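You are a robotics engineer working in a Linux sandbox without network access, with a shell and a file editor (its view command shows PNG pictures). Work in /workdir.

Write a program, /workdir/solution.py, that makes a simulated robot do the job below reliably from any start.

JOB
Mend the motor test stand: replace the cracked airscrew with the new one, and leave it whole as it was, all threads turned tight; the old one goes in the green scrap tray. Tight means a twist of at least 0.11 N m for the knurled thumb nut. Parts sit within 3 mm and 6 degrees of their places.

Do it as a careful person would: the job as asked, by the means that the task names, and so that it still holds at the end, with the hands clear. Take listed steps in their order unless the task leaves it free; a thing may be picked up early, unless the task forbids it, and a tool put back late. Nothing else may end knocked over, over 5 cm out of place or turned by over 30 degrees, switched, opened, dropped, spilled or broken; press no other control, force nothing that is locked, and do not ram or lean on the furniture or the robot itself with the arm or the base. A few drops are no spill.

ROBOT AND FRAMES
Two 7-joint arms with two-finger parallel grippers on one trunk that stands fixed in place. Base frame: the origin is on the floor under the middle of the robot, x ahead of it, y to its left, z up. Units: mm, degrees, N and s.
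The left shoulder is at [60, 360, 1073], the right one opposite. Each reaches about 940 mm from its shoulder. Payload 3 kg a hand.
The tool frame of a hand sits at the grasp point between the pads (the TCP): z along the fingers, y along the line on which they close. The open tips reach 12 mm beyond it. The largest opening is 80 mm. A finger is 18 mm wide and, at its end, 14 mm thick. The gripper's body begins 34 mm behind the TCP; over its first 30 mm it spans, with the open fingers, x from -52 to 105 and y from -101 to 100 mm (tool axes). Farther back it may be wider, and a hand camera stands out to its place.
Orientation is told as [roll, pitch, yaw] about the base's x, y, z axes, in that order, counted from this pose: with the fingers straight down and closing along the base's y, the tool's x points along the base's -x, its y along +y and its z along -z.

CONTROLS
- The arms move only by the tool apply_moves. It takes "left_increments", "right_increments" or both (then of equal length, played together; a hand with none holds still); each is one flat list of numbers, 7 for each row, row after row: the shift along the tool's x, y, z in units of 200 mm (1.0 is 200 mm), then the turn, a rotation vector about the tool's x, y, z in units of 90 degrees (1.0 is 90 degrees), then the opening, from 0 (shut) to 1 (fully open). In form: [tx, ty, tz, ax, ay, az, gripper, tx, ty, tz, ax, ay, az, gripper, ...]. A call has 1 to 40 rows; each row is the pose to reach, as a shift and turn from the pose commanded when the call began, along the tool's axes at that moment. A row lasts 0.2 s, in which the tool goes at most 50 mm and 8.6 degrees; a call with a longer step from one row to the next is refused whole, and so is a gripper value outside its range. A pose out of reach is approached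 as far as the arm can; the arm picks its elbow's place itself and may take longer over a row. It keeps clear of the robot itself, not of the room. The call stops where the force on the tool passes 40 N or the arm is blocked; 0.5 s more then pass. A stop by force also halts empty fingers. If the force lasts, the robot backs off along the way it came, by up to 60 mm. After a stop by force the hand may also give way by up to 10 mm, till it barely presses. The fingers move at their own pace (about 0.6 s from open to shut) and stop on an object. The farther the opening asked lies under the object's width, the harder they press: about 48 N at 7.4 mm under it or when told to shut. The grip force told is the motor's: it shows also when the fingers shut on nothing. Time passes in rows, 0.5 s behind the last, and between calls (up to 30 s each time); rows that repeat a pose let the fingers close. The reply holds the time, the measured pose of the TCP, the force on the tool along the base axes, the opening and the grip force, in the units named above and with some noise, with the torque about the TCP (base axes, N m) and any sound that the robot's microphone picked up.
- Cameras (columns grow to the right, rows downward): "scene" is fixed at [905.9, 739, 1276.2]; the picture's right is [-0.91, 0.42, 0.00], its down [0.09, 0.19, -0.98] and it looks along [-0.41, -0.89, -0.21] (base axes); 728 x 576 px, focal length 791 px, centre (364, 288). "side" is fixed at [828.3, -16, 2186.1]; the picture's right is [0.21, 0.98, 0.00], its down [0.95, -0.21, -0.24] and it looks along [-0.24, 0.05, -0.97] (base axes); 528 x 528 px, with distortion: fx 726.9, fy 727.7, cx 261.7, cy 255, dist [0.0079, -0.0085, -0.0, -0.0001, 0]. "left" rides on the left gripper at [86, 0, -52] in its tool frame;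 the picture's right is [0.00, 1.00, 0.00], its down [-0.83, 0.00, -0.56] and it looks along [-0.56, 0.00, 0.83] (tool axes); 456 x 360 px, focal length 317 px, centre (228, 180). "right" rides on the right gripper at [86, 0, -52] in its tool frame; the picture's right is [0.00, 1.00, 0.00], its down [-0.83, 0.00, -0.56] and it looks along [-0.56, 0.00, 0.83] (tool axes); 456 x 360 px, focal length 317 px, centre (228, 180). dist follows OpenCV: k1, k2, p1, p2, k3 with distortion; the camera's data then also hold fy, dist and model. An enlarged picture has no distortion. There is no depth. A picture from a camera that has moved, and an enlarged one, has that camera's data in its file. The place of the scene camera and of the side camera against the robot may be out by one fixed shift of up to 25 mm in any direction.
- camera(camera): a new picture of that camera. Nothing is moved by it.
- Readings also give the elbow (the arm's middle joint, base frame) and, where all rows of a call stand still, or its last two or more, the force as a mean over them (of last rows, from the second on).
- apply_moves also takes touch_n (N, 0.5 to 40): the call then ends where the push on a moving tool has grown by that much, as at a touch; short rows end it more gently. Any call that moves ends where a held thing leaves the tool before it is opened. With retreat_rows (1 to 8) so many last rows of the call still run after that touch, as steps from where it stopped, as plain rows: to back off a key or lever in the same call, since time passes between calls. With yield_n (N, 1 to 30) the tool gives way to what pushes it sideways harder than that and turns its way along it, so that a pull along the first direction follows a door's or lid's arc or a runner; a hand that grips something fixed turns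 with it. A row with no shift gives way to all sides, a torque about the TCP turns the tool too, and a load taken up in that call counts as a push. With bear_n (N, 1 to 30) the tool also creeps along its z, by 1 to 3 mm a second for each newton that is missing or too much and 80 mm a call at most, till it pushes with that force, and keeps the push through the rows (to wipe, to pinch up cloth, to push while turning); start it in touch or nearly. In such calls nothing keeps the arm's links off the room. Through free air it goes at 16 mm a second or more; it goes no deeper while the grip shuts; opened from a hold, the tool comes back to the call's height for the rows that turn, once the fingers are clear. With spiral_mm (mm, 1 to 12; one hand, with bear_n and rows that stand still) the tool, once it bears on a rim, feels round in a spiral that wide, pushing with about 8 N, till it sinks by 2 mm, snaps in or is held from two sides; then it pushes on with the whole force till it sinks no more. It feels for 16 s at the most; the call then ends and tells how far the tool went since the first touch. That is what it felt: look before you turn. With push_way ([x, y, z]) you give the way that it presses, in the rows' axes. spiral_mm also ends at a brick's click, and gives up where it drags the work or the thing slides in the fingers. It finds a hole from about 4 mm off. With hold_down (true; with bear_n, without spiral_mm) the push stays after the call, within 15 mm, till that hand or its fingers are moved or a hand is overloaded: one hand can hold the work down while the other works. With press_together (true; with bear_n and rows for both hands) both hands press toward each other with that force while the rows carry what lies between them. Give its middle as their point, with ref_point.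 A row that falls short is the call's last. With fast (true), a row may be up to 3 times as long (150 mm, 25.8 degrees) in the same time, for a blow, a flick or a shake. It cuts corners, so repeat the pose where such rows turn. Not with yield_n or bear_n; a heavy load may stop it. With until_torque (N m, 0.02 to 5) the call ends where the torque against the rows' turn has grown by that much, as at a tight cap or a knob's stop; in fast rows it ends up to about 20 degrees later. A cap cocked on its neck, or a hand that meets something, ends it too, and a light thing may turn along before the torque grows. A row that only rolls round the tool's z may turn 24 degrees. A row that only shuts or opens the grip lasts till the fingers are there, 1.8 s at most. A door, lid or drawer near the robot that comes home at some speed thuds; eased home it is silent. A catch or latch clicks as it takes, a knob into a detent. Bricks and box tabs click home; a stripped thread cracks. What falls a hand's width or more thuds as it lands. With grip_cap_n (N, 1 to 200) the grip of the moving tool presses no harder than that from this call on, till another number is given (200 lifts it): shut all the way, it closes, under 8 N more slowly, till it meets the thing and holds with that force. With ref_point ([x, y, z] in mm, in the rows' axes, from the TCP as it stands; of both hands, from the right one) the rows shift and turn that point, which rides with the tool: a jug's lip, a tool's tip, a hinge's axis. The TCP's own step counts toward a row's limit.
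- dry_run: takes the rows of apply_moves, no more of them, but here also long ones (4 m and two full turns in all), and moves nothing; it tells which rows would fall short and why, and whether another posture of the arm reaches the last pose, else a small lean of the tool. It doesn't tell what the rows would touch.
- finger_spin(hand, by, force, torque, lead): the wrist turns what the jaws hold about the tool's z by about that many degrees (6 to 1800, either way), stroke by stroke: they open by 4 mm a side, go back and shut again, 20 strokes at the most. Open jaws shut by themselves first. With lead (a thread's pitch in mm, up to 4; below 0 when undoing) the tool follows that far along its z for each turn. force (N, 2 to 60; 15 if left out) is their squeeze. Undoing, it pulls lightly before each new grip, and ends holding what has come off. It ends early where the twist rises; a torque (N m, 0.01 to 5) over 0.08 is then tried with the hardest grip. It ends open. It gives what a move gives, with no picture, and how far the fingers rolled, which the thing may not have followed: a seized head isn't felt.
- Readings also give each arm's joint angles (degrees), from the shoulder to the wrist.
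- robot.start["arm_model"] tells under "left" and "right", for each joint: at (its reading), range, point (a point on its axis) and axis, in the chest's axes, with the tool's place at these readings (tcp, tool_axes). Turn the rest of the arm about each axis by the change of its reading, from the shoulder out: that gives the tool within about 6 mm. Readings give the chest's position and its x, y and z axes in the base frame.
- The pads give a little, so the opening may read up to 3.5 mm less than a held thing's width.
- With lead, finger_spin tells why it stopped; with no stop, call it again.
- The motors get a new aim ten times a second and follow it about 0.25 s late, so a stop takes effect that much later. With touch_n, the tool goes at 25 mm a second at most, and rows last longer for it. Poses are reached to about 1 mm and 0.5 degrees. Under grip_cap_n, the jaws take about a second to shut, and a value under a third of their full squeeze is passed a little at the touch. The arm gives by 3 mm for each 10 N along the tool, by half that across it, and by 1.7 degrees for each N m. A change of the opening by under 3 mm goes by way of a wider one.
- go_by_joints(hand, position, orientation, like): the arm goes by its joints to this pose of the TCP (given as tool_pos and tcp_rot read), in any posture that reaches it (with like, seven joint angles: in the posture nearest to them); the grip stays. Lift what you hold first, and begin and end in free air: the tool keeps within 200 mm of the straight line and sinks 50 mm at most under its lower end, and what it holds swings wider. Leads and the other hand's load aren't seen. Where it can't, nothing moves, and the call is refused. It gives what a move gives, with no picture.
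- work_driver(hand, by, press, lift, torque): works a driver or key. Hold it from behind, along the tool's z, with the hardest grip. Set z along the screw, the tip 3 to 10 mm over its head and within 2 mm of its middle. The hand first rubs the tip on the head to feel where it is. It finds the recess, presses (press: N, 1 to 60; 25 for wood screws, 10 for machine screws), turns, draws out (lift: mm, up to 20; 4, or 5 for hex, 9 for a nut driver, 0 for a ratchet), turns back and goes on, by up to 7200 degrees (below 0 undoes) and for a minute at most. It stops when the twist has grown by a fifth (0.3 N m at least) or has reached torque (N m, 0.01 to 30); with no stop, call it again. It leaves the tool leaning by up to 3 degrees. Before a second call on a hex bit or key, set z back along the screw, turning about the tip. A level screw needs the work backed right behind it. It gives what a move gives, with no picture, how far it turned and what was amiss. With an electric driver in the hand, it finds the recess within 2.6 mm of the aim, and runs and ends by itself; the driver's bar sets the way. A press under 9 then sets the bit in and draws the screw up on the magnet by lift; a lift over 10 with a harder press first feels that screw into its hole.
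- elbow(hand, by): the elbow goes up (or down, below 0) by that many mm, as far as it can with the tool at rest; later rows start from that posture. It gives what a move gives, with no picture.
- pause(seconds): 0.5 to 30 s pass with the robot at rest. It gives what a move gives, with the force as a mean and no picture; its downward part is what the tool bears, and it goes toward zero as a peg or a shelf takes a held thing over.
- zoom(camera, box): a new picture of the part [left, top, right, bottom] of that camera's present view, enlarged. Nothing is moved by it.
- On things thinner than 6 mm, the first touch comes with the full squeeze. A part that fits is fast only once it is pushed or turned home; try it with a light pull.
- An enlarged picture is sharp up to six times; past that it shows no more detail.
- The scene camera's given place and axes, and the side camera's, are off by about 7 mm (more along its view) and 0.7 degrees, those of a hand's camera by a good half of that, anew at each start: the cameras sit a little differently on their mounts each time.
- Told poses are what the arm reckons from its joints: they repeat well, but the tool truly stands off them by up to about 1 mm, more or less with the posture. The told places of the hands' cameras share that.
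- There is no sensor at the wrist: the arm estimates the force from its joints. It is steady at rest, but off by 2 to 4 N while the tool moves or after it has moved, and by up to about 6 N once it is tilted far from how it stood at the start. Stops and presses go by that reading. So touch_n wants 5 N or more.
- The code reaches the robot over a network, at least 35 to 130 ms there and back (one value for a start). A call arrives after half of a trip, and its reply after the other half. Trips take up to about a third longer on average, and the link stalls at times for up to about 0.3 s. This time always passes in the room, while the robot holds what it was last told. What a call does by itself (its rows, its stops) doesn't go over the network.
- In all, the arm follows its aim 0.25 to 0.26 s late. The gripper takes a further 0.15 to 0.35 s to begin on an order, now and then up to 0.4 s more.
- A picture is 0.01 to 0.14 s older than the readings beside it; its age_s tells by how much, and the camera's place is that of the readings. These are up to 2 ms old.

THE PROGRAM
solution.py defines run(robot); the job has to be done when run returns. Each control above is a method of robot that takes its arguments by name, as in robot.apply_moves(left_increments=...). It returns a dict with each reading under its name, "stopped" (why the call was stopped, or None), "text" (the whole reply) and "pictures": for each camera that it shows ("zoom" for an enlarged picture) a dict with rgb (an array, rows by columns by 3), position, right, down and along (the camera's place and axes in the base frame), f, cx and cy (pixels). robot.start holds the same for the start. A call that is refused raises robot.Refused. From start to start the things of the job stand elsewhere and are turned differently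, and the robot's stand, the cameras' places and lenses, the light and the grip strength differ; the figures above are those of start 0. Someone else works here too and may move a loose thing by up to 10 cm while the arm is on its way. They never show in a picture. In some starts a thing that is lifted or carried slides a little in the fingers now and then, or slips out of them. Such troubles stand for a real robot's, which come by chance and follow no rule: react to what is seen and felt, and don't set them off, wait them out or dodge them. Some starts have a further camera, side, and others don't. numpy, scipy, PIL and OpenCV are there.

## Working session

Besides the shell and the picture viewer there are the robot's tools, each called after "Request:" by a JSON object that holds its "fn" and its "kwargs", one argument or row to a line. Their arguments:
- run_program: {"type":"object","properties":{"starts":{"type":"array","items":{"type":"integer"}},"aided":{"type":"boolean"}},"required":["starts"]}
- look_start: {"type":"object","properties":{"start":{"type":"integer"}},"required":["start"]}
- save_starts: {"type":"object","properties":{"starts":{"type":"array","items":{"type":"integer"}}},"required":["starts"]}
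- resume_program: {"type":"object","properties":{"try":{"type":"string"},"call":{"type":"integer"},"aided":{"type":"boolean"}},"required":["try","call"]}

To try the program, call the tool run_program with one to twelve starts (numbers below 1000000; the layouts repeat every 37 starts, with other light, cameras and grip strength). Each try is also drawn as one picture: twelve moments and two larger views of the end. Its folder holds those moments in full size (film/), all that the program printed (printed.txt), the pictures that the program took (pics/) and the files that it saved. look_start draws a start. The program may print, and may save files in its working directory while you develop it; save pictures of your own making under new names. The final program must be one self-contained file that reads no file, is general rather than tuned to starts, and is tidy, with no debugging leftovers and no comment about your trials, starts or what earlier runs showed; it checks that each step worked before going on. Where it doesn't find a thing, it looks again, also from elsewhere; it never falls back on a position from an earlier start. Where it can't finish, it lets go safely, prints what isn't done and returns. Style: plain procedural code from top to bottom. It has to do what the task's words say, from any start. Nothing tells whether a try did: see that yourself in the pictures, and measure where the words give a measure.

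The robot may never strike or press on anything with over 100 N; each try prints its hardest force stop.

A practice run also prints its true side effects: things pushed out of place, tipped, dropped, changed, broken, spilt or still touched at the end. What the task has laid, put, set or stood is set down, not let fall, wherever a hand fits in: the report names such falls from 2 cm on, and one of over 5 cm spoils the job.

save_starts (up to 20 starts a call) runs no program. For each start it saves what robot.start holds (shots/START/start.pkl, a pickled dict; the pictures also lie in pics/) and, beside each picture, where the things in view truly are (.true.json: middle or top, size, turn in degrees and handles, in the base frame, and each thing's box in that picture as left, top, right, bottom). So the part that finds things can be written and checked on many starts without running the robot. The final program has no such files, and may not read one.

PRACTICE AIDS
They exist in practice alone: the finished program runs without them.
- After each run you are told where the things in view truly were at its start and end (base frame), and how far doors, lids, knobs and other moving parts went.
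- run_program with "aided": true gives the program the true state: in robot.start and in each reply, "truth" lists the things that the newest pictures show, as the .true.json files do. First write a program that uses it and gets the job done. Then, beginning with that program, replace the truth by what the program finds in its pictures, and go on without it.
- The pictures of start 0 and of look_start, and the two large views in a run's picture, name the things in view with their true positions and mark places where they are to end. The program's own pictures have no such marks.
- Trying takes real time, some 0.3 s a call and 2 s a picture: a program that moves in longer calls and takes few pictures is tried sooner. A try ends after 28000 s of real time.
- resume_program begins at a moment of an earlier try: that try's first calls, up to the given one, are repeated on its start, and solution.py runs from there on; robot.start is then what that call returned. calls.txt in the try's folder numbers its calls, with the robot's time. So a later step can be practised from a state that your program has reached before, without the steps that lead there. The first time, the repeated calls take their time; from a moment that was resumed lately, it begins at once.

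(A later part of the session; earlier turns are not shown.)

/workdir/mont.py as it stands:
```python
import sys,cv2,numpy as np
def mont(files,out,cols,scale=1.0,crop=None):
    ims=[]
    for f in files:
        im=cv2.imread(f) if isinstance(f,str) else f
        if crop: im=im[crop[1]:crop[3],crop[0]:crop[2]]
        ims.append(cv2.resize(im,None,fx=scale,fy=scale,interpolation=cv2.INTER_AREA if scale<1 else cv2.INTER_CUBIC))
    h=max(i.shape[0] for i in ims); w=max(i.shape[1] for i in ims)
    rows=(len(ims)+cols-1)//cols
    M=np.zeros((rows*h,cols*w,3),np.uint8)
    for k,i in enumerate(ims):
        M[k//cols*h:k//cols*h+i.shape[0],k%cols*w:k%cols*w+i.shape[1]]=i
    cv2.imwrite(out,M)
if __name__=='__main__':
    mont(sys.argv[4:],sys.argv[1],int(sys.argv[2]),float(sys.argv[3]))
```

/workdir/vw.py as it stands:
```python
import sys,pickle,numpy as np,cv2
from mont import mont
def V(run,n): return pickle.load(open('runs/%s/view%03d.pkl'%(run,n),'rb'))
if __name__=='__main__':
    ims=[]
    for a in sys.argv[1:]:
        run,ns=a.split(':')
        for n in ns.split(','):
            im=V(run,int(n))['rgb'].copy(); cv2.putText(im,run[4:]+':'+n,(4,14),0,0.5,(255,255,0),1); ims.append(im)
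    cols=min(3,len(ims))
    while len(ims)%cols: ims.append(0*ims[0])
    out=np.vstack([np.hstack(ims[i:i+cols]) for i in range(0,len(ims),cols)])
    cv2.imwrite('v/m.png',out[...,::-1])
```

Request:
{"fn": "run_program", "kwargs": {
  "starts": [14,40,43,46,49,52,53,57,60,63,66,70],
  "aided": true
}}

```text
start 14: the program ran to its end; ended at 700 s after 148 calls; force stops 0; side effects: none; picture: runs/018_start14/film.png
truly, at the start (base frame, mm): new airscrew middle [700.0, -30.0, 890.0], turned 0.0 degrees; spinner middle [710.0, 105.0, 998.0], turned -90.0 degrees; cracked airscrew middle [710.0, 105.0, 971.0], turned -65.0 degrees; green scrap tray top [729.0, -138.0, 872.0], turned -80.0 degrees; stick cell middle [635.0, 310.0, 906.0], turned -90.0 degrees; stick cell middle [635.0, 342.0, 906.0], turned 0.0 degrees; stick cell middle [635.0, 374.0, 906.0], turned -90.0 degrees; stick cell middle [635.0, 406.0, 906.0], turned 90.0 degrees; stick cell middle [635.0, 438.0, 906.0], turned 0.0 degrees; stick cell middle [635.0, 470.0, 906.0], turned -90.0 degrees; field pack plug middle [635.0, 506.0, 900.0], turned -90.0 degrees; field pack lead middle [668.0, 536.0, 903.0]; balance plug middle [635.0, 540.0, 897.0], turned -90.0 degrees; balance lead middle [636.0, 588.0, 894.0]; speed controller board middle [890.0, 290.0, 882.0], turned -90.0 degrees; nut driver middle [855.0, 420.0, 877.0], turned 180.0 degrees
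truly, at the end (base frame, mm): new airscrew middle [710.0, 105.0, 971.0], turned -65.0 degrees; spinner middle [710.0, 105.0, 998.0], turned -90.0 degrees; cracked airscrew middle [734.0, -141.0, 877.0], turned -170.0 degrees; green scrap tray top [729.0, -139.0, 872.0], turned -80.0 degrees; stick cell middle [635.0, 438.0, 906.0], turned 0.0 degrees; stick cell middle [635.0, 406.0, 906.0], turned 90.0 degrees; stick cell middle [635.0, 470.0, 906.0], turned -90.0 degrees; stick cell middle [635.0, 374.0, 906.0], turned -90.0 degrees; stick cell middle [635.0, 342.0, 906.0], turned 0.0 degrees; stick cell middle [635.0, 310.0, 906.0], turned -90.0 degrees; field pack lead middle [668.0, 536.0, 903.0]; balance lead middle [636.0, 588.0, 894.0]; field pack middle [765.0, 605.0, 882.0], turned 180.0 degrees
truly, parts that move: temperature dial turns from 0 (shut) to 240 (open) degrees: 0 at the start, 0 to 0 on the way, 0 at the end; fume fan switch turns from -12 (shut) to 12 (open) degrees: -12 at the start, -12 to -12 on the way, -12 at the end; fan rotor turns from 0 (shut) to 360 (open) degrees: 0 at the start, 0 to 0 on the way, 0 at the end
The spinner slipped from the fingers.
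The spinner slipped from the fingers.
The stand is mended.
t 699.7 real 1022 views 34

start 40: the program ran to its end; ended at 733 s after 220 calls; force stops 0; side effects: none; picture: runs/018_start40/film.png
truly, at the start (base frame, mm): new airscrew middle [600.0, -30.0, 890.0], turned 0.0 degrees; spinner middle [610.0, 105.0, 998.0], turned -90.0 degrees; cracked airscrew middle [610.0, 105.0, 971.0], turned -65.0 degrees; green scrap tray top [630.0, -102.0, 872.0], turned -89.0 degrees; stick cell middle [535.0, 310.0, 906.0], turned -90.0 degrees; stick cell middle [535.0, 342.0, 906.0], turned 0.0 degrees; stick cell middle [535.0, 374.0, 906.0], turned -90.0 degrees; stick cell middle [535.0, 406.0, 906.0], turned 90.0 degrees; stick cell middle [535.0, 438.0, 906.0], turned 0.0 degrees; scrap tray middle [630.0, -102.0, 880.0], turned -89.0 degrees; stick cell middle [535.0, 470.0, 906.0], turned -90.0 degrees; field pack plug middle [535.0, 506.0, 900.0], turned -90.0 degrees
truly, at the end (base frame, mm): new airscrew middle [610.0, 105.0, 971.0], turned -65.0 degrees; knurled thumb nut middle [631.0, 129.0, 933.0], turned 153.0 degrees; spinner middle [660.0, 214.0, 886.0], turned -90.0 degrees; cracked airscrew middle [628.0, -105.0, 877.0], turned 2.0 degrees; green scrap tray top [630.0, -103.0, 872.0], turned -89.0 degrees; stick cell middle [535.0, 438.0, 906.0], turned 0.0 degrees; stick cell middle [535.0, 406.0, 906.0], turned 90.0 degrees; stick cell middle [535.0, 470.0, 906.0], turned -90.0 degrees; stick cell middle [535.0, 374.0, 906.0], turned -90.0 degrees; stick cell middle [535.0, 342.0, 906.0], turned 0.0 degrees; field pack plug middle [535.0, 506.0, 900.0], turned -90.0 degrees; stick cell middle [535.0, 310.0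, 906.0], turned -90.0 degrees; balance plug middle [535.0, 540.0, 897.0], turned -90.0 degrees; field pack lead middle [568.0, 536.0, 903.0]; balance lead middle [536.0, 588.0, 894.0]; field pack middle [665.0, 605.0, 882.0], turned 180.0 degrees
truly, parts that move: temperature dial turns from 0 (shut) to 240 (open) degrees: 0 at the start, 0 to 0 on the way, 0 at the end; fume fan switch turns from -12 (shut) to 12 (open) degrees: -12 at the start, -12 to -12 on the way, -12 at the end; fan rotor turns from 0 (shut) to 360 (open) degrees: 0 at the start, 0 to 0 on the way, 0 at the end; soldering station switch turns from -12 (shut) to 12 (open) degrees: -12 at the start, -12 to -12 on the way, -12 at the end
The spinner slipped from the fingers.
The thumb nut slipped from the fingers.
Stopped: the thumb nut cannot be picked up. Not done: screw the thumb nut tight; push the spinner on.
t 733.4 real 1014 views 53

start 43: the program ran to its end; ended at 750 s after 180 calls; force stops 0; side effects: test cracked was dropped, not set down; picture: runs/018_start43/film.png
truly, at the start (base frame, mm): new airscrew middle [700.0, 70.0, 890.0], turned 0.0 degrees; spinner middle [710.0, 205.0, 998.0], turned -90.0 degrees; cracked airscrew middle [710.0, 205.0, 971.0], turned -65.0 degrees; green scrap tray top [705.0, -41.0, 872.0], turned -93.0 degrees; stick cell middle [635.0, 410.0, 906.0], turned -90.0 degrees; stick cell middle [635.0, 442.0, 906.0], turned 0.0 degrees; scrap tray middle [705.0, -41.0, 880.0], turned -93.0 degrees; stick cell middle [635.0, 474.0, 906.0], turned -90.0 degrees; stick cell middle [635.0, 506.0, 906.0], turned 90.0 degrees; stick cell middle [635.0, 538.0, 906.0], turned 0.0 degrees
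truly, at the end (base frame, mm): new airscrew middle [710.0, 205.0, 971.0], turned -65.0 degrees; spinner middle [710.0, 205.0, 998.0], turned -91.0 degrees; cracked airscrew middle [706.0, -38.0, 877.0], turned -3.0 degrees; green scrap tray top [705.0, -41.0, 872.0], turned -93.0 degrees; stick cell middle [635.0, 442.0, 906.0], turned 0.0 degrees; stick cell middle [635.0, 410.0, 906.0], turned -90.0 degrees; stick cell middle [635.0, 474.0, 906.0], turned -90.0 degrees; stick cell middle [635.0, 506.0, 906.0], turned 90.0 degrees
truly, parts that move: fan rotor turns from 0 (shut) to 360 (open) degrees: 0 at the start, 0 to 0 on the way, 0 at the end; fume fan switch turns from -12 (shut) to 12 (open) degrees: -12 at the start, -12 to -12 on the way, -12 at the end
The spinner slipped from the fingers.
The cracked airscrew slipped from the fingers.
The new airscrew slipped from the fingers.
The thumb nut slipped from the fingers.
The stand is mended.
t 750.2 real 1034 views 39

start 46: the program ran to its end; ended at 636 s after 131 calls; force stops 0; side effects: none; picture: runs/018_start46/film.png
truly, at the start (base frame, mm): new airscrew middle [700.0, 20.0, 890.0], turned 0.0 degrees; spinner middle [710.0, 155.0, 998.0], turned -90.0 degrees; cracked airscrew middle [710.0, 155.0, 971.0], turned -65.0 degrees; green scrap tray top [730.0, -68.0, 872.0], turned -97.0 degrees; stick cell middle [635.0, 360.0, 906.0], turned -90.0 degrees; stick cell middle [635.0, 392.0, 906.0], turned 0.0 degrees; stick cell middle [635.0, 424.0, 906.0], turned -90.0 degrees; stick cell middle [635.0, 456.0, 906.0], turned 90.0 degrees; stick cell middle [635.0, 488.0, 906.0], turned 0.0 degrees; scrap tray middle [730.0, -68.0, 880.0], turned -97.0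 degrees; stick cell middle [635.0, 520.0, 906.0], turned -90.0 degrees
truly, at the end (base frame, mm): new airscrew middle [710.0, 155.0, 971.0], turned -65.0 degrees; spinner middle [710.0, 155.0, 998.0], turned -89.0 degrees; cracked airscrew middle [729.0, -71.0, 877.0], turned -6.0 degrees; green scrap tray top [730.0, -68.0, 872.0], turned -97.0 degrees; stick cell middle [635.0, 424.0, 906.0], turned -90.0 degrees; stick cell middle [635.0, 456.0, 906.0], turned 90.0 degrees; stick cell middle [635.0, 392.0, 906.0], turned 0.0 degrees; stick cell middle [635.0, 488.0, 906.0], turned 0.0 degrees; stick cell middle [635.0, 360.0, 906.0], turned -90.0 degrees; stick cell middle [635.0, 520.0, 906.0], turned -90.0 degrees; field pack plug middle [635.0, 556.0, 900.0], turned -90.0 degrees; balance plug middle [635.0, 590.0, 897.0], turned -90.0 degrees; field pack lead middle [668.0, 586.0, 903.0]; balance lead middle [636.0, 638.0, 894.0]
truly, parts that move: fume fan switch turns from -12 (shut) to 12 (open) degrees: -12 at the start, -12 to -12 on the way, -12 at the end; fan rotor turns from 0 (shut) to 360 (open) degrees: 0 at the start, 0 to 0 on the way, 0 at the end
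The thumb nut slipped from the fingers.
The thumb nut slipped from the fingers.
The stand is mended.
t 636.4 real 922 views 30

start 49: the program ran to its end; ended at 635 s after 157 calls; force stops 0; side effects: test cracked was dropped, not set down; picture: runs/018_start49/film.png
truly, at the start (base frame, mm): new airscrew middle [600.0, 70.0, 890.0], turned 0.0 degrees; spinner middle [610.0, 205.0, 998.0], turned -90.0 degrees; cracked airscrew middle [610.0, 205.0, 971.0], turned -65.0 degrees; green scrap tray top [562.0, -16.0, 872.0], turned 93.0 degrees; stick cell middle [535.0, 410.0, 906.0], turned -90.0 degrees; stick cell middle [535.0, 442.0, 906.0], turned 0.0 degrees; stick cell middle [535.0, 474.0, 906.0], turned -90.0 degrees; scrap tray middle [562.0, -16.0, 880.0], turned 93.0 degrees; stick cell middle [535.0, 506.0, 906.0], turned 90.0 degrees; stick cell middle [535.0, 538.0, 906.0], turned 0.0 degrees; brass wool ball middle [770.0, 210.0, 888.0], turned -90.0 degrees; speed controller board middle [790.0, 390.0, 882.0], turned -90.0 degrees; stick cell middle [535.0, 570.0, 906.0], turned -90.0 degrees; solder reel middle [850.0, 295.0, 880.0], turned -90.0 degrees
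truly, at the end (base frame, mm): new airscrew middle [600.0, 69.0, 890.0], turned -1.0 degrees; knurled thumb nut middle [600.0, 334.0, 875.0], turned -147.0 degrees; spinner middle [671.0, 315.0, 886.0], turned -91.0 degrees; cracked airscrew middle [570.0, 53.0, 874.0], turned -4.0 degrees; green scrap tray top [562.0, -16.0, 872.0], turned 93.0 degrees; stick cell middle [535.0, 442.0, 906.0], turned 0.0 degrees; stick cell middle [535.0, 410.0, 906.0], turned -90.0 degrees; stick cell middle [535.0, 474.0, 906.0], turned -90.0 degrees; stick cell middle [535.0, 506.0, 906.0], turned 90.0 degrees; stick cell middle [535.0, 538.0, 906.0], turned 0.0 degrees; stick cell middle [535.0, 570.0, 906.0], turned -90.0 degrees; field pack plug middle [535.0, 606.0, 900.0], turned -90.0 degrees; balance plug middle [535.0, 640.0, 897.0], turned -90.0 degrees; field pack lead middle [568.0, 636.0, 903.0]; balance lead middle [536.0, 688.0, 894.0]; nut driver middle [755.0, 520.0, 877.0], turned 180.0 degrees
truly, parts that move: temperature dial turns from 0 (shut) to 240 (open) degrees: 0 at the start, 0 to 0 on the way, 0 at the end; fume fan switch turns from -12 (shut) to 12 (open) degrees: -12 at the start, -12 to -12 on the way, -12 at the end; fan rotor turns from 0 (shut) to 360 (open) degrees: 0 at the start, 0 to 0 on the way, 0 at the end; top steel drawer cabinet drawer slides from 0 (shut) to 315 (open) mm: 0 at the start, 0 to 0 on the way, 0 at the end
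The cracked airscrew slipped from the fingers.
Stopped: the left arm does not get to [ 545.  -51. 1098.]. Not done: lay the cracked airscrew in the scrap tray; fit the new airscrew; screw the thumb nut tight; push the spinner on.
t 635.2 real 927 views 42

start 52: the program ran to its end; ended at 795 s after 218 calls; force stops 0; side effects: none; picture: runs/018_start52/film.png
truly, at the start (base frame, mm): new airscrew middle [750.0, -80.0, 890.0], turned 0.0 degrees; spinner middle [760.0, 55.0, 998.0], turned -90.0 degrees; cracked airscrew middle [760.0, 55.0, 971.0], turned -65.0 degrees; green scrap tray top [740.0, -187.0, 872.0], turned -88.0 degrees; stick cell middle [685.0, 260.0, 906.0], turned -90.0 degrees; stick cell middle [685.0, 292.0, 906.0], turned 0.0 degrees; stick cell middle [685.0, 324.0, 906.0], turned -90.0 degrees; stick cell middle [685.0, 356.0, 906.0], turned 90.0 degrees; stick cell middle [685.0, 388.0, 906.0], turned 0.0 degrees; stick cell middle [685.0, 420.0, 906.0], turned -90.0 degrees; field pack plug middle [685.0, 456.0, 900.0], turned -90.0 degrees; balance plug middle [685.0, 490.0, 897.0], turned -90.0 degrees; field pack lead middle [718.0, 486.0, 903.0]
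truly, at the end (base frame, mm): new airscrew middle [725.0, -50.0, 874.0], turned -19.0 degrees; knurled thumb nut middle [771.0, 186.0, 875.0], turned -161.0 degrees; spinner middle [813.0, 162.0, 886.0], turned -90.0 degrees; cracked airscrew middle [732.0, -187.0, 877.0], turned 0.0 degrees; green scrap tray top [740.0, -187.0, 872.0], turned -88.0 degrees; stick cell middle [685.0, 420.0, 906.0], turned -90.0 degrees; stick cell middle [685.0, 388.0, 906.0], turned 0.0 degrees; field pack plug middle [685.0, 456.0, 900.0], turned -90.0 degrees; stick cell middle [685.0, 356.0, 906.0], turned 90.0 degrees; balance plug middle [685.0, 490.0, 897.0], turned -90.0 degrees; stick cell middle [685.0, 324.0, 906.0], turned -90.0 degrees; balance lead middle [686.0, 538.0, 894.0]; stick cell middle [685.0, 292.0, 906.0], turned 0.0 degrees; field pack lead middle [718.0, 486.0, 903.0]; stick cell middle [685.0, 260.0, 906.0], turned -90.0 degrees
The cracked airscrew slipped from the fingers.
The cracked airscrew slipped from the fingers.
The cracked airscrew slipped from the fingers.
The new airscrew slipped from the fingers.
The new airscrew slipped from the fingers.
Stopped: the new airscrew cannot be picked up. Not done: fit the new airscrew; screw the thumb nut tight; push the spinner on.
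t 795.2 real 1059 views 46

start 53: the program ran to its end; ended at 694 s after 146 calls; force stops 0; side effects: none; picture: runs/018_start53/film.png
truly, at the start (base frame, mm): new airscrew middle [650.0, 20.0, 890.0], turned 0.0 degrees; spinner middle [660.0, 155.0, 998.0], turned -90.0 degrees; cracked airscrew middle [660.0, 155.0, 971.0], turned -65.0 degrees; green scrap tray top [641.0, -76.0, 872.0], turned -91.0 degrees; stick cell middle [585.0, 360.0, 906.0], turned -90.0 degrees; scrap tray middle [641.0, -76.0, 880.0], turned -91.0 degrees; stick cell middle [585.0, 392.0, 906.0], turned 0.0 degrees; stick cell middle [585.0, 424.0, 906.0], turned -90.0 degrees
truly, at the end (base frame, mm): new airscrew middle [660.0, 155.0, 971.0], turned 74.0 degrees; spinner middle [660.0, 155.0, 998.0], turned -91.0 degrees; cracked airscrew middle [637.0, -81.0, 877.0], turned -1.0 degrees; green scrap tray top [641.0, -79.0, 872.0], turned -91.0 degrees; stick cell middle [585.0, 360.0, 906.0], turned -90.0 degrees
truly, parts that move: temperature dial turns from 0 (shut) to 240 (open) degrees: 0 at the start, 0 to 0 on the way, 0 at the end; fume fan switch turns from -12 (shut) to 12 (open) degrees: -12 at the start, -12 to -12 on the way, -12 at the end; fan rotor turns from 0 (shut) to 360 (open) degrees: 0 at the start, 0 to 0 on the way, 0 at the end
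The spinner slipped from the fingers.
The new airscrew slipped from the fingers.
The stand is mended.
t 693.9 real 983 views 32

start 57: the program ran to its end; ended at 709 s after 196 calls; force stops 0; side effects: test cracked was dropped, not set down; picture: runs/018_start57/film.png
truly, at the start (base frame, mm): new airscrew middle [650.0, -130.0, 890.0], turned 0.0 degrees; spinner middle [660.0, 5.0, 998.0], turned -90.0 degrees; cracked airscrew middle [660.0, 5.0, 971.0], turned -65.0 degrees; green scrap tray top [648.0, -219.0, 872.0], turned -88.0 degrees; stick cell middle [585.0, 210.0, 906.0], turned -90.0 degrees; stick cell middle [585.0, 242.0, 906.0], turned 0.0 degrees; stick cell middle [585.0, 274.0, 906.0], turned -90.0 degrees; stick cell middle [585.0, 306.0, 906.0], turned 90.0 degrees; scrap tray middle [648.0, -219.0, 880.0], turned -88.0 degrees; stick cell middle [585.0, 338.0, 906.0], turned 0.0 degrees
truly, at the end (base frame, mm): new airscrew middle [649.0, -130.0, 890.0], turned 9.0 degrees; spinner middle [710.0, 116.0, 886.0], turned -90.0 degrees; cracked airscrew middle [654.0, -165.0, 873.0], turned 7.0 degrees; green scrap tray top [648.0, -220.0, 872.0], turned -89.0 degrees; stick cell middle [585.0, 242.0, 906.0], turned 0.0 degrees; stick cell middle [585.0, 210.0, 906.0], turned -90.0 degrees; scrap tray middle [648.0, -220.0, 880.0], turned -89.0 degrees
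truly, parts that move: temperature dial turns from 0 (shut) to 240 (open) degrees: 0 at the start, 0 to 0 on the way, 0 at the end; fan rotor turns from 0 (shut) to 360 (open) degrees: 0 at the start, 0 to 0 on the way, 0 at the end; fume fan switch turns from -12 (shut) to 12 (open) degrees: -12 at the start, -12 to -12 on the way, -12 at the end; roll gimbal turns from 0 (shut) to 25 (open) degrees: 0 at the start, 0 to 0 on the way, 0 at the end
The spinner slipped from the fingers.
The thumb nut slipped from the fingers.
The thumb nut slipped from the fingers.
The cracked airscrew slipped from the fingers.
Stopped: the cracked airscrew cannot be picked up. Not done: lay the cracked airscrew in the scrap tray; fit the new airscrew; screw the thumb nut tight; push the spinner on.
t 709.3 real 954 views 37

start 60: the program ran to its end; ended at 956 s after 244 calls; force stops 0; side effects: test prop is still touched; picture: runs/018_start60/film.png
truly, at the start (base frame, mm): new airscrew middle [650.0, -30.0, 890.0], turned 0.0 degrees; spinner middle [660.0, 105.0, 998.0], turned -90.0 degrees; cracked airscrew middle [660.0, 105.0, 971.0], turned -65.0 degrees; green scrap tray top [639.0, -124.0, 872.0], turned 104.0 degrees; stick cell middle [585.0, 310.0, 906.0], turned -90.0 degrees; stick cell middle [585.0, 342.0, 906.0], turned 0.0 degrees; stick cell middle [585.0, 374.0, 906.0], turned -90.0 degrees; stick cell middle [585.0, 406.0, 906.0], turned 90.0 degrees; stick cell middle [585.0, 438.0, 906.0], turned 0.0 degrees; stick cell middle [585.0, 470.0, 906.0], turned -90.0 degrees; field pack plug middle [585.0, 506.0, 900.0], turned -90.0 degrees; speed controller board middle [840.0, 290.0, 882.0], turned -90.0 degrees; field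 pack lead middle [618.0, 536.0, 903.0]; brass wool ball middle [820.0, 110.0, 888.0], turned -90.0 degrees; balance plug middle [585.0, 540.0, 897.0], turned -90.0 degrees; scrap tray middle [639.0, -124.0, 880.0], turned 104.0 degrees
truly, at the end (base frame, mm): new airscrew middle [503.0, 459.0, 1078.0], turned -166.0 degrees; knurled thumb nut middle [739.0, 205.0, 875.0], turned 154.0 degrees; spinner middle [710.0, 215.0, 886.0], turned -90.0 degrees; cracked airscrew middle [647.0, -126.0, 877.0], turned -166.0 degrees; green scrap tray top [639.0, -124.0, 872.0], turned 104.0 degrees; stick cell middle [585.0, 438.0, 906.0], turned 0.0 degrees; stick cell middle [585.0, 406.0, 906.0], turned 90.0 degrees; stick cell middle [585.0, 470.0, 906.0], turned -90.0 degrees; stick cell middle [585.0, 374.0, 906.0], turned -90.0 degrees; stick cell middle [585.0, 342.0, 906.0], turned 0.0 degrees; field pack plug middle [585.0, 506.0, 900.0], turned -90.0 degrees; stick cell middle [585.0, 310.0, 906.0], turned -90.0 degrees; balance plug middle [585.0, 540.0, 897.0], turned -90.0 degrees; field pack lead middle [618.0, 536.0, 903.0]; balance lead middle [586.0, 588.0, 894.0]; field pack middle [715.0, 605.0, 882.0], turned 180.0 degrees
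truly, parts that move: fume fan switch turns from -12 (shut) to 12 (open) degrees: -12 at the start, -12 to -12 on the way, -12 at the end; fan rotor turns from 0 (shut) to 360 (open) degrees: 0 at the start, 0 to 0 on the way, 0 at the end
The cracked airscrew slipped from the fingers.
The new airscrew slipped from the fingers.
Stopped: the new airscrew cannot be picked up. Not done: fit the new airscrew; screw the thumb nut tight; push the spinner on.
t 955.9 real 1403 views 72

start 63: the program ran to its end; ended at 415 s after 103 calls; force stops 0; side effects: none; picture: runs/018_start63/film.png
truly, at the start (base frame, mm): new airscrew middle [650.0, 20.0, 890.0], turned 0.0 degrees; spinner middle [660.0, 155.0, 998.0], turned -90.0 degrees; cracked airscrew middle [660.0, 155.0, 971.0], turned -65.0 degrees; green scrap tray top [739.0, -86.0, 872.0], turned -94.0 degrees; stick cell middle [585.0, 360.0, 906.0], turned -90.0 degrees; stick cell middle [585.0, 392.0, 906.0], turned 0.0 degrees; stick cell middle [585.0, 424.0, 906.0], turned -90.0 degrees; stick cell middle [585.0, 456.0, 906.0], turned 90.0 degrees; stick cell middle [585.0, 488.0, 906.0], turned 0.0 degrees; stick cell middle [585.0, 520.0, 906.0], turned -90.0 degrees
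truly, at the end (base frame, mm): new airscrew middle [660.0, 155.0, 971.0], turned -65.0 degrees; knurled thumb nut middle [666.0, 247.0, 875.0], turned -160.0 degrees; spinner middle [732.0, 269.0, 886.0], turned -90.0 degrees; cracked airscrew middle [732.0, -88.0, 877.0], turned -3.0 degrees; green scrap tray top [739.0, -86.0, 872.0], turned -94.0 degrees; stick cell middle [585.0, 424.0, 906.0], turned -90.0 degrees; stick cell middle [585.0, 456.0, 906.0], turned 90.0 degrees; stick cell middle [585.0, 392.0, 906.0], turned 0.0 degrees; stick cell middle [585.0, 488.0, 906.0], turned 0.0 degrees; stick cell middle [585.0, 360.0, 906.0], turned -90.0 degrees; stick cell middle [585.0, 520.0, 906.0], turned -90.0 degrees; field pack plug middle [585.0, 556.0, 900.0], turned -90.0 degrees; balance plug middle [585.0, 590.0, 897.0], turned -90.0 degrees; field pack lead middle [618.0, 586.0, 903.0]; balance lead middle [586.0, 638.0, 894.0]; field pack middle [715.0, 655.0, 882.0], turned 180.0 degrees
truly, parts that move: temperature dial turns from 0 (shut) to 240 (open) degrees: 0 at the start, 0 to 0 on the way, 0 at the end; fume fan switch turns from -12 (shut) to 12 (open) degrees: -12 at the start, -12 to -12 on the way, -12 at the end; fan rotor turns from 0 (shut) to 360 (open) degrees: 0 at the start, 0 to 0 on the way, 0 at the end
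The spinner slipped from the fingers.
Stopped: no hand can take the thumb nut from where it lies. Not done: screw the thumb nut tight; push the spinner on.
t 414.6 real 665 views 27

start 66: the program ran to its end; ended at 671 s after 146 calls; force stops 0; side effects: none; picture: runs/018_start66/film.png
truly, at the start (base frame, mm): new airscrew middle [750.0, -80.0, 890.0], turned 0.0 degrees; spinner middle [760.0, 55.0, 998.0], turned -90.0 degrees; cracked airscrew middle [760.0, 55.0, 971.0], turned -65.0 degrees; green scrap tray top [809.0, -163.0, 872.0], turned -99.0 degrees; stick cell middle [685.0, 260.0, 906.0], turned -90.0 degrees; stick cell middle [685.0, 292.0, 906.0], turned 0.0 degrees; stick cell middle [685.0, 324.0, 906.0], turned -90.0 degrees; stick cell middle [685.0, 356.0, 906.0], turned 90.0 degrees; stick cell middle [685.0, 388.0, 906.0], turned 0.0 degrees; stick cell middle [685.0, 420.0, 906.0], turned -90.0 degrees; field pack plug middle [685.0, 456.0, 900.0], turned -90.0 degrees; balance plug middle [685.0, 490.0, 897.0], turned -90.0 degrees; field pack lead middle [718.0, 486.0, 903.0]; balance lead middle [686.0, 538.0, 894.0]
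truly, at the end (base frame, mm): new airscrew middle [760.0, 55.0, 971.0], turned -65.0 degrees; spinner middle [760.0, 55.0, 998.0], turned -90.0 degrees; cracked airscrew middle [806.0, -162.0, 877.0], turned -8.0 degrees; green scrap tray top [810.0, -163.0, 872.0], turned -99.0 degrees; stick cell middle [685.0, 420.0, 906.0], turned -90.0 degrees; stick cell middle [685.0, 388.0, 906.0], turned 0.0 degrees; field pack plug middle [685.0, 456.0, 900.0], turned -90.0 degrees; stick cell middle [685.0, 356.0, 906.0], turned 90.0 degrees; balance plug middle [685.0, 490.0, 897.0], turned -90.0 degrees; stick cell middle [685.0, 324.0, 906.0], turned -90.0 degrees; balance lead middle [686.0, 538.0, 894.0]; stick cell middle [685.0, 292.0, 906.0], turned 0.0 degrees; field pack lead middle [718.0, 486.0, 903.0]; stick cell middle [685.0, 260.0, 906.0], turned -90.0 degrees
truly, parts that move: fume fan switch turns from -12 (shut) to 12 (open) degrees: -12 at the start, -12 to -12 on the way, -12 at the end; fan rotor turns from 0 (shut) to 360 (open) degrees: 0 at the start, 0 to 0 on the way, 0 at the end
The cracked airscrew slipped from the fingers.
The stand is mended.
t 671.3 real 981 views 31

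start 70: the program ran to its end; ended at 602 s after 164 calls; force stops 0; side effects: test cracked was dropped, not set down; picture: runs/018_start70/film.png
truly, at the start (base frame, mm): new airscrew middle [650.0, -30.0, 890.0], turned 0.0 degrees; spinner middle [660.0, 105.0, 998.0], turned -90.0 degrees; cracked airscrew middle [660.0, 105.0, 971.0], turned -65.0 degrees; green scrap tray top [699.0, -131.0, 872.0], turned -97.0 degrees; stick cell middle [585.0, 310.0, 906.0], turned -90.0 degrees; stick cell middle [585.0, 342.0, 906.0], turned 0.0 degrees; stick cell middle [585.0, 374.0, 906.0], turned -90.0 degrees; stick cell middle [585.0, 406.0, 906.0], turned 90.0 degrees; stick cell middle [585.0, 438.0, 906.0], turned 0.0 degrees; stick cell middle [585.0, 470.0, 906.0], turned -90.0 degrees; field pack plug middle [585.0, 506.0, 900.0], turned -90.0 degrees; field pack lead middle [618.0, 536.0, 903.0]; scrap tray middle [699.0, -131.0, 880.0], turned -97.0 degrees; speed controller board middle [840.0, 290.0, 882.0], turned -90.0 degrees; brass wool ball middle [820.0, 110.0, 888.0], turned -90.0 degrees; nut driver middle [805.0, 420.0, 877.0], turned 180.0 degrees
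truly, at the end (base frame, mm): new airscrew middle [622.0, -67.0, 873.0], turned -9.0 degrees; knurled thumb nut middle [740.0, 185.0, 875.0], turned -161.0 degrees; spinner middle [732.0, 219.0, 886.0], turned -91.0 degrees; cracked airscrew middle [675.0, 16.0, 875.0], turned -45.0 degrees; green scrap tray top [697.0, -130.0, 872.0], turned -98.0 degrees; stick cell middle [585.0, 438.0, 906.0], turned 0.0 degrees; stick cell middle [585.0, 406.0, 906.0], turned 90.0 degrees; stick cell middle [585.0, 470.0, 906.0], turned -90.0 degrees; stick cell middle [585.0, 374.0, 906.0], turned -90.0 degrees; stick cell middle [585.0, 342.0, 906.0], turned 0.0 degrees; stick cell middle [585.0, 310.0, 906.0], turned -90.0 degrees; field pack lead middle [618.0, 536.0, 903.0]; balance lead middle [586.0, 588.0, 894.0]; field pack middle [715.0, 605.0, 882.0], turned 180.0 degrees; nut driver middle [805.0, 420.0, 877.0], turned 180.0 degrees
truly, parts that move: temperature dial turns from 0 (shut) to 240 (open) degrees: 0 at the start, 0 to 0 on the way, 0 at the end; fume fan switch turns from -12 (shut) to 12 (open) degrees: -12 at the start, -12 to -12 on the way, -12 at the end; fan rotor turns from 0 (shut) to 360 (open) degrees: 0 at the start, 0 to 0 on the way, 0 at the end
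The cracked airscrew slipped from the fingers.
Stopped: the cracked airscrew cannot be picked up. Not done: lay the cracked airscrew in the scrap tray; fit the new airscrew; screw the thumb nut tight; push the spinner on.
t 601.6 real 814 views 30
```

```bash
cd /workdir && cat > lg.sh <<'EOF'
#!/bin/sh
# lg.sh run pattern [n]: the log without plain motion lines, from the last/first match of pattern on
sed -n "/$2/,\$p" runs/$1/log.txt | grep -vE "^     [lr] .*g [0-9.-]+ +(\{'touch_n': 10\})? *(\[\(.*)?$|^>> find|< find|< pick|< look_cl|< fetch|   view|< set_aside|>> set_aside" | sed -E "s/the force on the tool changed.*/touch/; s/'push_way.*\} //; s/ F \[[^]]*\]//" | cut -c1-${4:-190} | head -${3:-30}
EOF
chmod +x lg.sh; echo == 63; ./lg.sh 018_start63 ">> take_off_nut" 14 | grep -v finger; ./lg.sh 018_start63 ">> fit_nut"; echo == 53; ./lg.sh 018_start53 "DROP 2" 22
```

```text
== 63
>> take_off_nut
  < stopover thumb nut -> (1.38,{hand=left cost=1.02 pick=G(y-125 p0 l0 a0 s0 c0.56) put=G(y-125 p0 l0 a0 s0 c0.46)},([740.3 234.7 875.3],R(-0.0,1.00))) @[660.3 154.7 984.3] R(114.5,1.00)
>> grasp_nut
  < confirm view15 thumb nut -> True @[660.  155.3 984.3] R(114.5,1.00)
  < reach_down left thumb nut G(y-65 p0 l0 a0 s0 c0.50) -> True @[660.3 154.7 984.3] R(114.5,1.00)
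  < grasp_nut -> G(y-65 p0 l0 a0 s0 c0.50)
     l 93.3 [660.3, 154.6, 990.7] [-0.1, 0.2, -64.8] o 36.9 g 0.1 {'grip_cap_n': 200}  
     l 134.7 [660.2, 155.0, 991.3] [-0.2, 0.1, -65.2] o 32.6 g 0.0 {'grip_cap_n': 200}  
     l 204.1 [660.1, 154.0, 993.2] [0.0, 0.0, 85.8] o 32.8 g 0.0 {'grip_cap_n': 200}  
     l 283.6 [660.2, 154.5, 995.7] [-0.1, -0.1, 86.6] o 32.8 g 0.2 {'grip_cap_n': 200}  
>> fit_nut
>> fetch thumb nut ([660.3 154.7 984.3],R(-0.0,1.00))
>> pick left thumb nut G(y-125 p0 l0 a0 s0 c0.46)
  < confirm view25 thumb nut -> False @[741.  235.6 875.3] R(-0.0,1.00)
  < spot (view26,view27) thumb nut -> True @[666.  247.4 875.3] R(-0.0,1.00)
   truth [666. 247. 875.] rel [ 5.7 92.3  7.2] -160.0 tilt 0
END [660.3 154.7 867.8] 114.51755560078225 {'left': array([ 82.3,   1.9, -49.4]), 'right': array([ 84. ,  -0.3, -45.6])}
== 53
DROP 2 new airscrew [ -0.2  -0.6 135.7] t 370.9
>> fit_new_airscrew
>> fetch new airscrew ([660.1 155.3 970.5],R(114.7,1.00))
  < spot (view22,view23) new airscrew -> False @[ 659.9  154.7 1002.7] R(-0.1,1.00)
   truth [610.  61. 873.] rel [-50.1 -94.3   6. ] 0.0 tilt 0
  < spot (view23,view22) new airscrew -> True @[609.   63.5 872.5] R(0.1,1.00)
   truth [610.  61. 873.] rel [-50.1 -94.3   6. ] 0.0 tilt 0
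>> pick left new airscrew G(y-180 p30 l30 a0 s0 c1.61)
  < confirm view24 new airscrew -> True @[610.8  61.1 872.5] R(-0.3,1.00)
  < reach_down left new airscrew G(y-180 p30 l30 a0 s0 c1.61) -> True @[610.8  61.1 872.5] R(-0.3,1.00)
     l 404.4 [610.8, 61.7, 884.3] [0.0, 30.1, 179.6] o 18.2 g 36.4 {'grip_cap_n': 40}  
  load [-5.9  0.6 10.2] tilt -0.0 yaw -0.3
>> slide_on left G(y-65 p30 l30 a0 s0 c1.25) 10
     l 415.0 [660.0, 155.3, 991.2] [0.2, 29.9, -65.2] o 18.2 g 36.1 {'touch_n': 6} ["stopped in row 13 (left hand): touch
     l 417.5 [659.9, 155.3, 982.3] [0.1, 30.1, -65.2] o 18.2 g 36.6 {'bear_n': 10, 'spiral_mm': 3.5, ['the left tool went since the first touch: [-0.1, 0.1, -8.9]', 'stopped in row 4 (left h
  < slide_on -> True
>> measure_load left
  load [-3.1  0.   7.9] tilt -3.5 yaw 114.8
  < measure_load -> None
  < is_seated left new airscrew -> True @[660.2 155.4 971.9] R(115.0,1.00)
  < fit_new_airscrew -> True
>> fit_nut
```

```bash
cd /workdir && sed -n '/>> fit_nut/,$p' runs/018_start53/log.txt | grep -E "finger|slide_on|is_seated|touch" | sed -E "s/the force on the tool changed.*/touch/; s/'push_way.*\} //" | cut -c1-250; python3 vw.py 018_start53:26,28,29 018_start63:26,27
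```

```text
     l 431.4 [740.0, 255.0, 928.4] [0.0, 0.0, -170.0] F [2.4, -2.8, 1.4] o 37.0 g 0.0 {'touch_n': 10}  
     l 435.6 [740.9, 255.4, 880.4] [0.0, 0.0, -170.0] F [1.5, -2.2, -0.2] o 37.0 g 0.1 {'touch_n': 10}  
>> slide_on left G(y-95 p0 l0 a0 s0 c0.53) 8
     l 446.1 [659.9, 155.9, 996.0] [0.0, 0.1, -95.2] F [0.2, -3.0, -0.8] o 18.5 g 36.7 {'touch_n': 6} ["stopped in row 8 (left hand): touch
     l 451.2 [659.8, 155.9, 995.9] [0.4, 0.0, -95.1] F [0.5, -2.3, 0.0] o 18.5 g 36.4 {'bear_n': 8, 'spiral_mm': 3.5, ['the left tool went since the first touch: [0.0, 0.0, -0.1]', 'stopped in row 4 (left hand): it sank and bears again, or is held fr
  < slide_on -> True
     l 515.8 [660.0, 154.5, 993.8] [0.9, 0.5, -96.6] F [1.0, -3.7, -0.2] o 30.0 g 0.1 {'hand': 'left', 'by': 900, 'force': 15, 'torque': 0.2, 'lead': 1.0} ['fingers rolled: 900.0', 'strokes: 7'] 
     l 582.6 [659.8, 155.1, 988.4] [-0.6, -0.5, -97.5] F [2.7, -1.9, 0.3] o 29.7 g 0.1 {'hand': 'left', 'by': 900, 'force': 25, 'torque': 0.2, 'lead': 1.0} ['fingers rolled: 900.0', 'strokes: 7'] 
     l 623.6 [659.9, 155.5, 991.7] [0.0, -0.5, -61.2] F [1.7, -2.6, -1.5] o 29.7 g 0.1 {'hand': 'left', 'by': 900, 'force': 30, 'torque': 0.2, 'lead': 1.0} ['fingers rolled: 363.0', 'strokes: 5', 'stopped: the twist at the wrist rose to the torque as
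  < is_seated left thumb nut -> True @[660.4 155.5 983.3] R(114.7,1.00)
     l 633.9 [710.1, 265.2, 928.0] [0.0, 0.0, -125.1] F [2.6, -2.2, 2.5] o 44.6 g 0.3 {'touch_n': 10}  
     l 636.2 [710.3, 263.0, 925.4] [0.8, -0.8, -125.2] F [2.1, -0.9, 2.9] o 44.6 g 0.0 {'touch_n': 10} ["stopped in row 6 (left hand): touch
     l 646.3 [709.8, 263.5, 928.1] [0.1, -0.2, -155.1] F [2.4, -3.5, 1.5] o 44.6 g 0.0 {'touch_n': 10}  
     l 648.6 [710.4, 262.5, 924.7] [0.4, -0.1, -154.7] F [1.5, -2.5, 4.7] o 44.6 g 0.0 {'touch_n': 10} ["stopped in row 6 (left hand): touch
     l 658.9 [716.1, 271.9, 927.9] [-0.1, -15.3, -124.9] F [1.7, -4.9, 2.2] o 44.6 g 0.0 {'touch_n': 10}  
     l 663.3 [709.6, 264.1, 882.4] [-0.3, -14.8, -124.8] F [3.0, -4.6, -0.3] o 44.6 g 0.0 {'touch_n': 10}  
>> slide_on left G(y-125 p-15 l-15 a0 s0 c0.87) 14
     l 673.2 [660.3, 155.8, 994.1] [0.1, -15.0, -124.8] F [1.0, -1.6, -0.9] o 26.7 g 36.0 {'touch_n': 6} ['heard: snap', "stopped in row 11 (left hand): touch
     l 685.4 [660.3, 155.8, 994.0] [-0.6, -15.3, -124.9] F [2.7, -3.0, 2.8] o 26.7 g 36.5 {'bear_n': 14, 'spiral_mm': 3.5, ['the left tool went since the first touch: [0.0, 0.0, -0.1]', 'stopped in row 4 (left hand): it sank and bears again, or is he
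  < slide_on -> True
  < is_seated left spinner -> True @[660.2 155.3 990.1] R(114.7,1.00)
```

View /workdir/v/m.png

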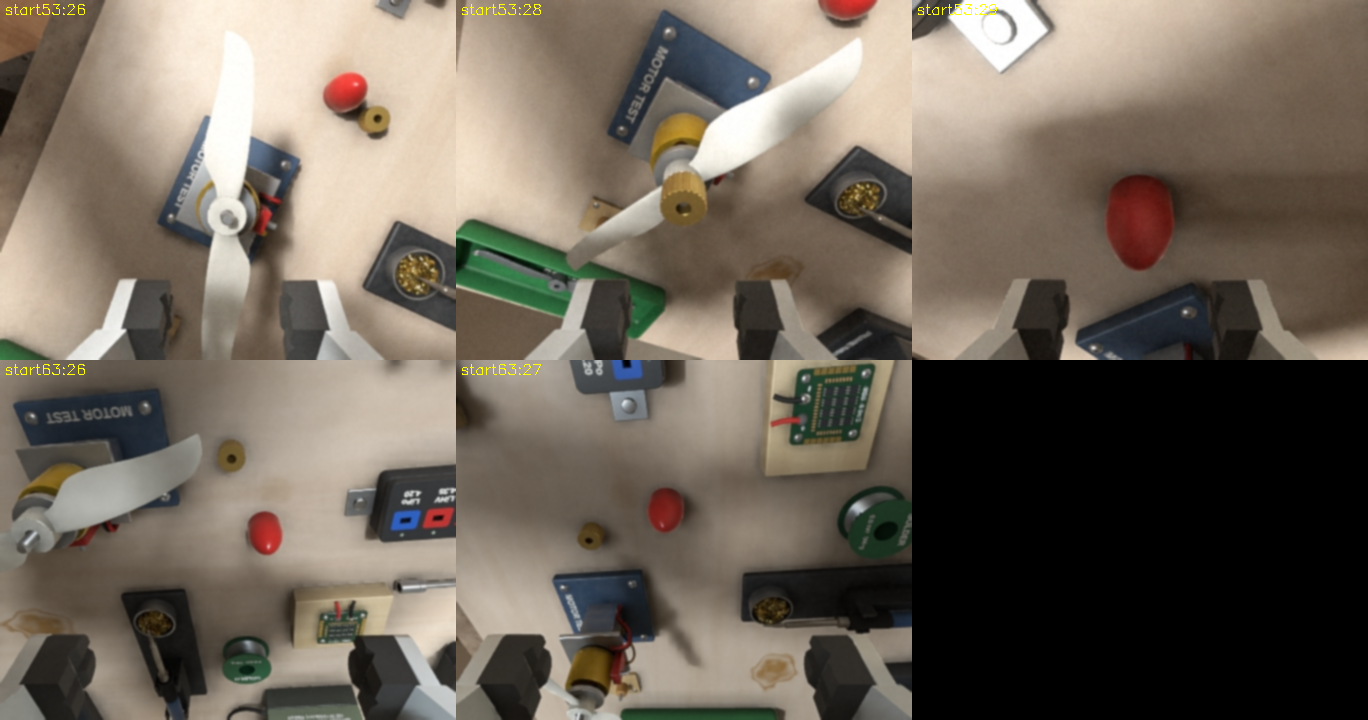

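```bash
cd /workdir && for s in 49:1 52:5 57:4 60:2 70:1 40:2; do echo == $s; ./lg.sh 018_start${s%:*} "DROP ${s#*:}" 200 | grep -vE "^>> f|^>> scrap|False @.*R|load|reach_down.*True" | sed -E 's/cracked airscrew/old/; s/new airscrew/new/; s/thumb nut/nut/; s/@.*R\(/R(/' | cut -c1-130 | awk 'NR<=13'; done
```

```text
== 49:1
DROP 1 old [ -44.2 -197.2  135.7] t 326.4
   truth [569.  52. 874.] rel [ -41.1 -153.2    5.8] -7.0 tilt 5
  < spot (view18,view17) old -> True R(172.5,1.00)
   truth [569.  52. 874.] rel [ -41.1 -153.2    5.8] -7.0 tilt 5
>> pick left old G(y-7 p0 l0 a0 s0 c1.88)
  < confirm view19 old -> True R(172.4,1.00)
     l 354.3 [569.8, 52.1, 901.9] [-0.2, -0.2, -7.6] o 26.9 g 0.3 {'touch_n': 10} ["stopped in row 11 (left hand): touch
>> pick left old G(y-188 p0 l0 a0 s0 c1.95)
   truth [569.  52. 874.] rel [ -41.1 -153.2    5.8] -7.0 tilt 5
   truth [569.  52. 874.] rel [ -41.1 -153.2    5.8] -7.0 tilt 5
   truth [569.  52. 874.] rel [ -41.1 -153.2    5.8] -7.0 tilt 5
   truth [569.  52. 874.] rel [ -41.1 -153.2    5.8] -7.0 tilt 5
   truth [569.  52. 874.] rel [ -41.1 -153.2    5.8] -7.0 tilt 5
== 52:5
DROP 5 new [ -0.7   0.3 135. ] t 548.2
   truth [724. -41. 873.] rel [-35.8 -95.8   5.2] -20.0 tilt 180
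  < spot (view34,view33) new -> True R(160.3,-1.00)
   truth [724. -41. 873.] rel [-35.8 -95.8   5.2] -20.0 tilt 180
  < stopover new ([759.8  54.8 971.3],R(114.8,1.00)) -> (7.72,{hand=left cost=6.62 pick=G(y-20 p-10 l-10 a-72 s0 c3.44) put=G(y-75
>> pick left new G(y-20 p-10 l-10 a-72 s0 c3.44)
  < confirm view35 new -> True R(160.3,-1.00)
  < stopover new ([759.8  54.8 971.3],R(114.8,1.00)) -> (7.55,{hand=left cost=6.45 pick=G(y-20 p-5 l-5 a-72 s0 c3.42) put=G(y-75 p
>> pick left new G(y-20 p-5 l-5 a-72 s0 c3.42)
  < confirm view36 new -> True R(160.3,-1.00)
     l 585.3 [653.0, -16.1, 882.2] [0.3, -5.0, -19.8] o 5.2 g 0.1 {'grip_cap_n': 40}  
  < stopover new ([759.8  54.8 971.3],R(114.8,1.00)) -> (7.57,{hand=left cost=6.53 pick=G(y-200 p10 l10 a72 s0 c3.18) put=G(y-210 
>> pick left new G(y-200 p10 l10 a72 s0 c3.18)
== 57:4
== 60:2
DROP 2 new [ -0.9  -0.9 135. ] t 389.7
  < spot (view22,view23) new -> True R(72.0,-1.00)
   truth [591. 111. 873.] rel [-69.1   5.9   5.4] -108.0 tilt 180
  < stopover new ([660.1 105.1 971.1],R(114.5,1.00)) -> (6.95,{hand=left cost=5.99 pick=G(y72 p0 l0 a-72 s0 c2.89) put=G(y-105 p0 
>> pick left new G(y72 p0 l0 a-72 s0 c2.89)
  < confirm view24 new -> True R(72.2,-1.00)
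     l 423.7 [568.3, 41.8, 883.2] [0.0, 0.2, 72.0] o 8.5 g 7.8 {'grip_cap_n': 40}  
  < stopover new ([660.1 105.1 971.1],R(114.5,1.00)) -> (7.05,{hand=left cost=5.61 pick=G(y-108 p0 l0 a72 s0 c3.14) put=G(y-90 p0 
>> pick left new G(y-108 p0 l0 a72 s0 c3.14)
   truth [ 634.  140. 1089.] rel [-26.1  34.9 221.4] 88.0 tilt 161
   truth [ 634.  140. 1089.] rel [-26.1  34.9 221.4] 88.0 tilt 161
   truth [ 620.   67. 1089.] rel [-40.1 -38.1 221.4] -2.0 tilt 161
  < spot (view28,view27) new -> True R(14.3,1.00)
== 70:1
DROP 1 old [  15.8 -143.9  136.2] t 332.4
   truth [675.  16. 875.] rel [ 15.1 -88.7   7. ] -45.0 tilt 5
  < spot (view18,view17) old -> True R(171.0,-1.00)
   truth [675.  16. 875.] rel [ 15.1 -88.7   7. ] -45.0 tilt 5
>> pick left old G(y-9 p-5 l-5 a0 s0 c1.85)
  < confirm view19 old -> True R(171.0,-1.00)
     l 362.3 [620.5, -67.3, 906.0] [-0.2, -4.9, -9.3] o 27.1 g 0.0 {'touch_n': 10} ["stopped in row 9 (left hand): touch
>> pick left old G(y-189 p5 l5 a0 s0 c2.02)
  < confirm view20 old -> True R(171.0,-1.00)
     l 381.2 [620.8, -69.1, 905.7] [0.1, 5.0, 170.7] o 27.1 g 0.1 {'touch_n': 10} ["stopped in row 10 (left hand): touch
>> pick right old G(y-9 p0 l0 a0 s0 c2.08)
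  < confirm view21 old -> True R(171.2,-1.00)
     r 404.1 [621.7, -67.7, 905.1] [-0.2, 0.2, -8.6] o 27.1 g 0.3 {'touch_n': 10} ["stopped in row 9 (right hand): touch
== 40:2
DROP 2 nut [ -1.1   0.4 138. ] t 402.6
   truth [631. 129. 933.] rel [20.9 24.3 65.5] 153.0 tilt 0
   truth [631. 129. 933.] rel [20.9 24.3 65.5] 153.0 tilt 0
   truth [631. 129. 933.] rel [20.9 24.3 65.5] 153.0 tilt 0
   truth [631. 129. 933.] rel [20.9 24.3 65.5] 153.0 tilt 0
   truth [631. 129. 933.] rel [20.9 24.3 65.5] 153.0 tilt 0
   truth [631. 129. 933.] rel [20.9 24.3 65.5] 153.0 tilt 0
   truth [631. 129. 933.] rel [20.9 24.3 65.5] 153.0 tilt 0
   truth [631. 129. 933.] rel [20.9 24.3 65.5] 153.0 tilt 0
   truth [631. 129. 933.] rel [20.9 24.3 65.5] 153.0 tilt 0
   truth [631. 129. 933.] rel [20.9 24.3 65.5] 153.0 tilt 0
   truth [631. 129. 933.] rel [20.9 24.3 65.5] 153.0 tilt 0
   truth [631. 129. 933.] rel [20.9 24.3 65.5] 153.0 tilt 0
```

```bash
cd /workdir && grep -n "DROP" runs/018_start57/log.txt; ./lg.sh 018_start57 "DROP 3" 200 | grep -E "truth|pick|touch|cap_n|spot.*True|confirm.*False" | sed -E 's/cracked airscrew/old/; s/@.*R\(/R(/' | cut -c1-120 | head -24; python3 vw.py 018_start49:19 018_start57:24 018_start70:19 018_start52:36 018_start60:25 018_start40:30
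```

```text
56:DROP 1 spinner [ 49.6 110.5  48.6] t 66.7
129:DROP 2 thumb nut [80.1 89.6 43.8] t 362.0
165:DROP 3 cracked airscrew [ -16.3 -222.3  135.8] t 401.6
   truth [ 654. -165.  873.] rel [  -6.3 -169.9    4.9] 7.0 tilt 0
   truth [ 654. -165.  873.] rel [  -6.3 -169.9    4.9] 7.0 tilt 0
   truth [ 654. -165.  873.] rel [  -6.3 -169.9    4.9] 7.0 tilt 0
   truth [ 654. -165.  873.] rel [  -6.3 -169.9    4.9] 7.0 tilt 0
   truth [ 654. -165.  873.] rel [  -6.3 -169.9    4.9] 7.0 tilt 0
  < spot (view25,view24) old -> True R(6.7,1.00)
   truth [ 654. -165.  873.] rel [  -6.3 -169.9    4.9] 7.0 tilt 0
>> pick left old G(y-173 p15 l15 a0 s0 c2.35)
     l 468.1 [649.8, -167.4, 907.3] [-0.1, 15.0, -173.3] o 27.0 g 0.0 {'touch_n': 10} ["stopped in row 11 (left hand): t
>> pick right old G(y187 p0 l0 a0 s0 c2.30)
     r 495.6 [655.4, -165.5, 907.9] [-0.3, 0.0, -173.6] o 27.0 g 0.0 {'touch_n': 10} ["stopped in row 10 (right hand): t
>> pick right old G(y7 p0 l0 a0 s0 c2.33)
     r 514.4 [652.9, -165.5, 907.9] [0.4, 0.0, 6.6] o 27.0 g 0.1 {'touch_n': 10} ["stopped in row 9 (right hand): touch
>> pick right old G(y187 p15 l15 a0 s0 c2.66)
     r 533.6 [650.6, -166.1, 908.3] [0.3, 14.9, -173.4] o 27.0 g 0.1 {'touch_n': 10} ["stopped in row 10 (right hand): t
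>> pick right old G(y7 p15 l15 a0 s0 c2.79)
     r 552.8 [658.0, -164.6, 908.0] [0.3, 14.7, 6.4] o 27.0 g 0.0 {'touch_n': 10} ["stopped in row 10 (right hand): touc
>> pick right old G(y187 p0 l0 a0 s0 c4.30)
     r 571.7 [655.3, -165.7, 908.2] [0.0, 0.1, -173.6] o 27.0 g 0.0 {'touch_n': 10} ["stopped in row 9 (right hand): tou
>> pick left old G(y-173 p15 l15 a0 s0 c4.30)
     l 597.5 [650.5, -169.8, 907.2] [-0.3, 14.9, -173.4] o 27.0 g 0.1 {'touch_n': 10} ["stopped in row 11 (left hand): t
>> pick right old G(y7 p0 l0 a0 s0 c4.33)
     r 619.8 [652.6, -166.0, 908.3] [-0.1, -0.2, 6.6] o 27.0 g 0.0 {'touch_n': 10} ["stopped in row 10 (right hand): tou
>> pick right old G(y187 p15 l15 a0 s0 c4.66)
```

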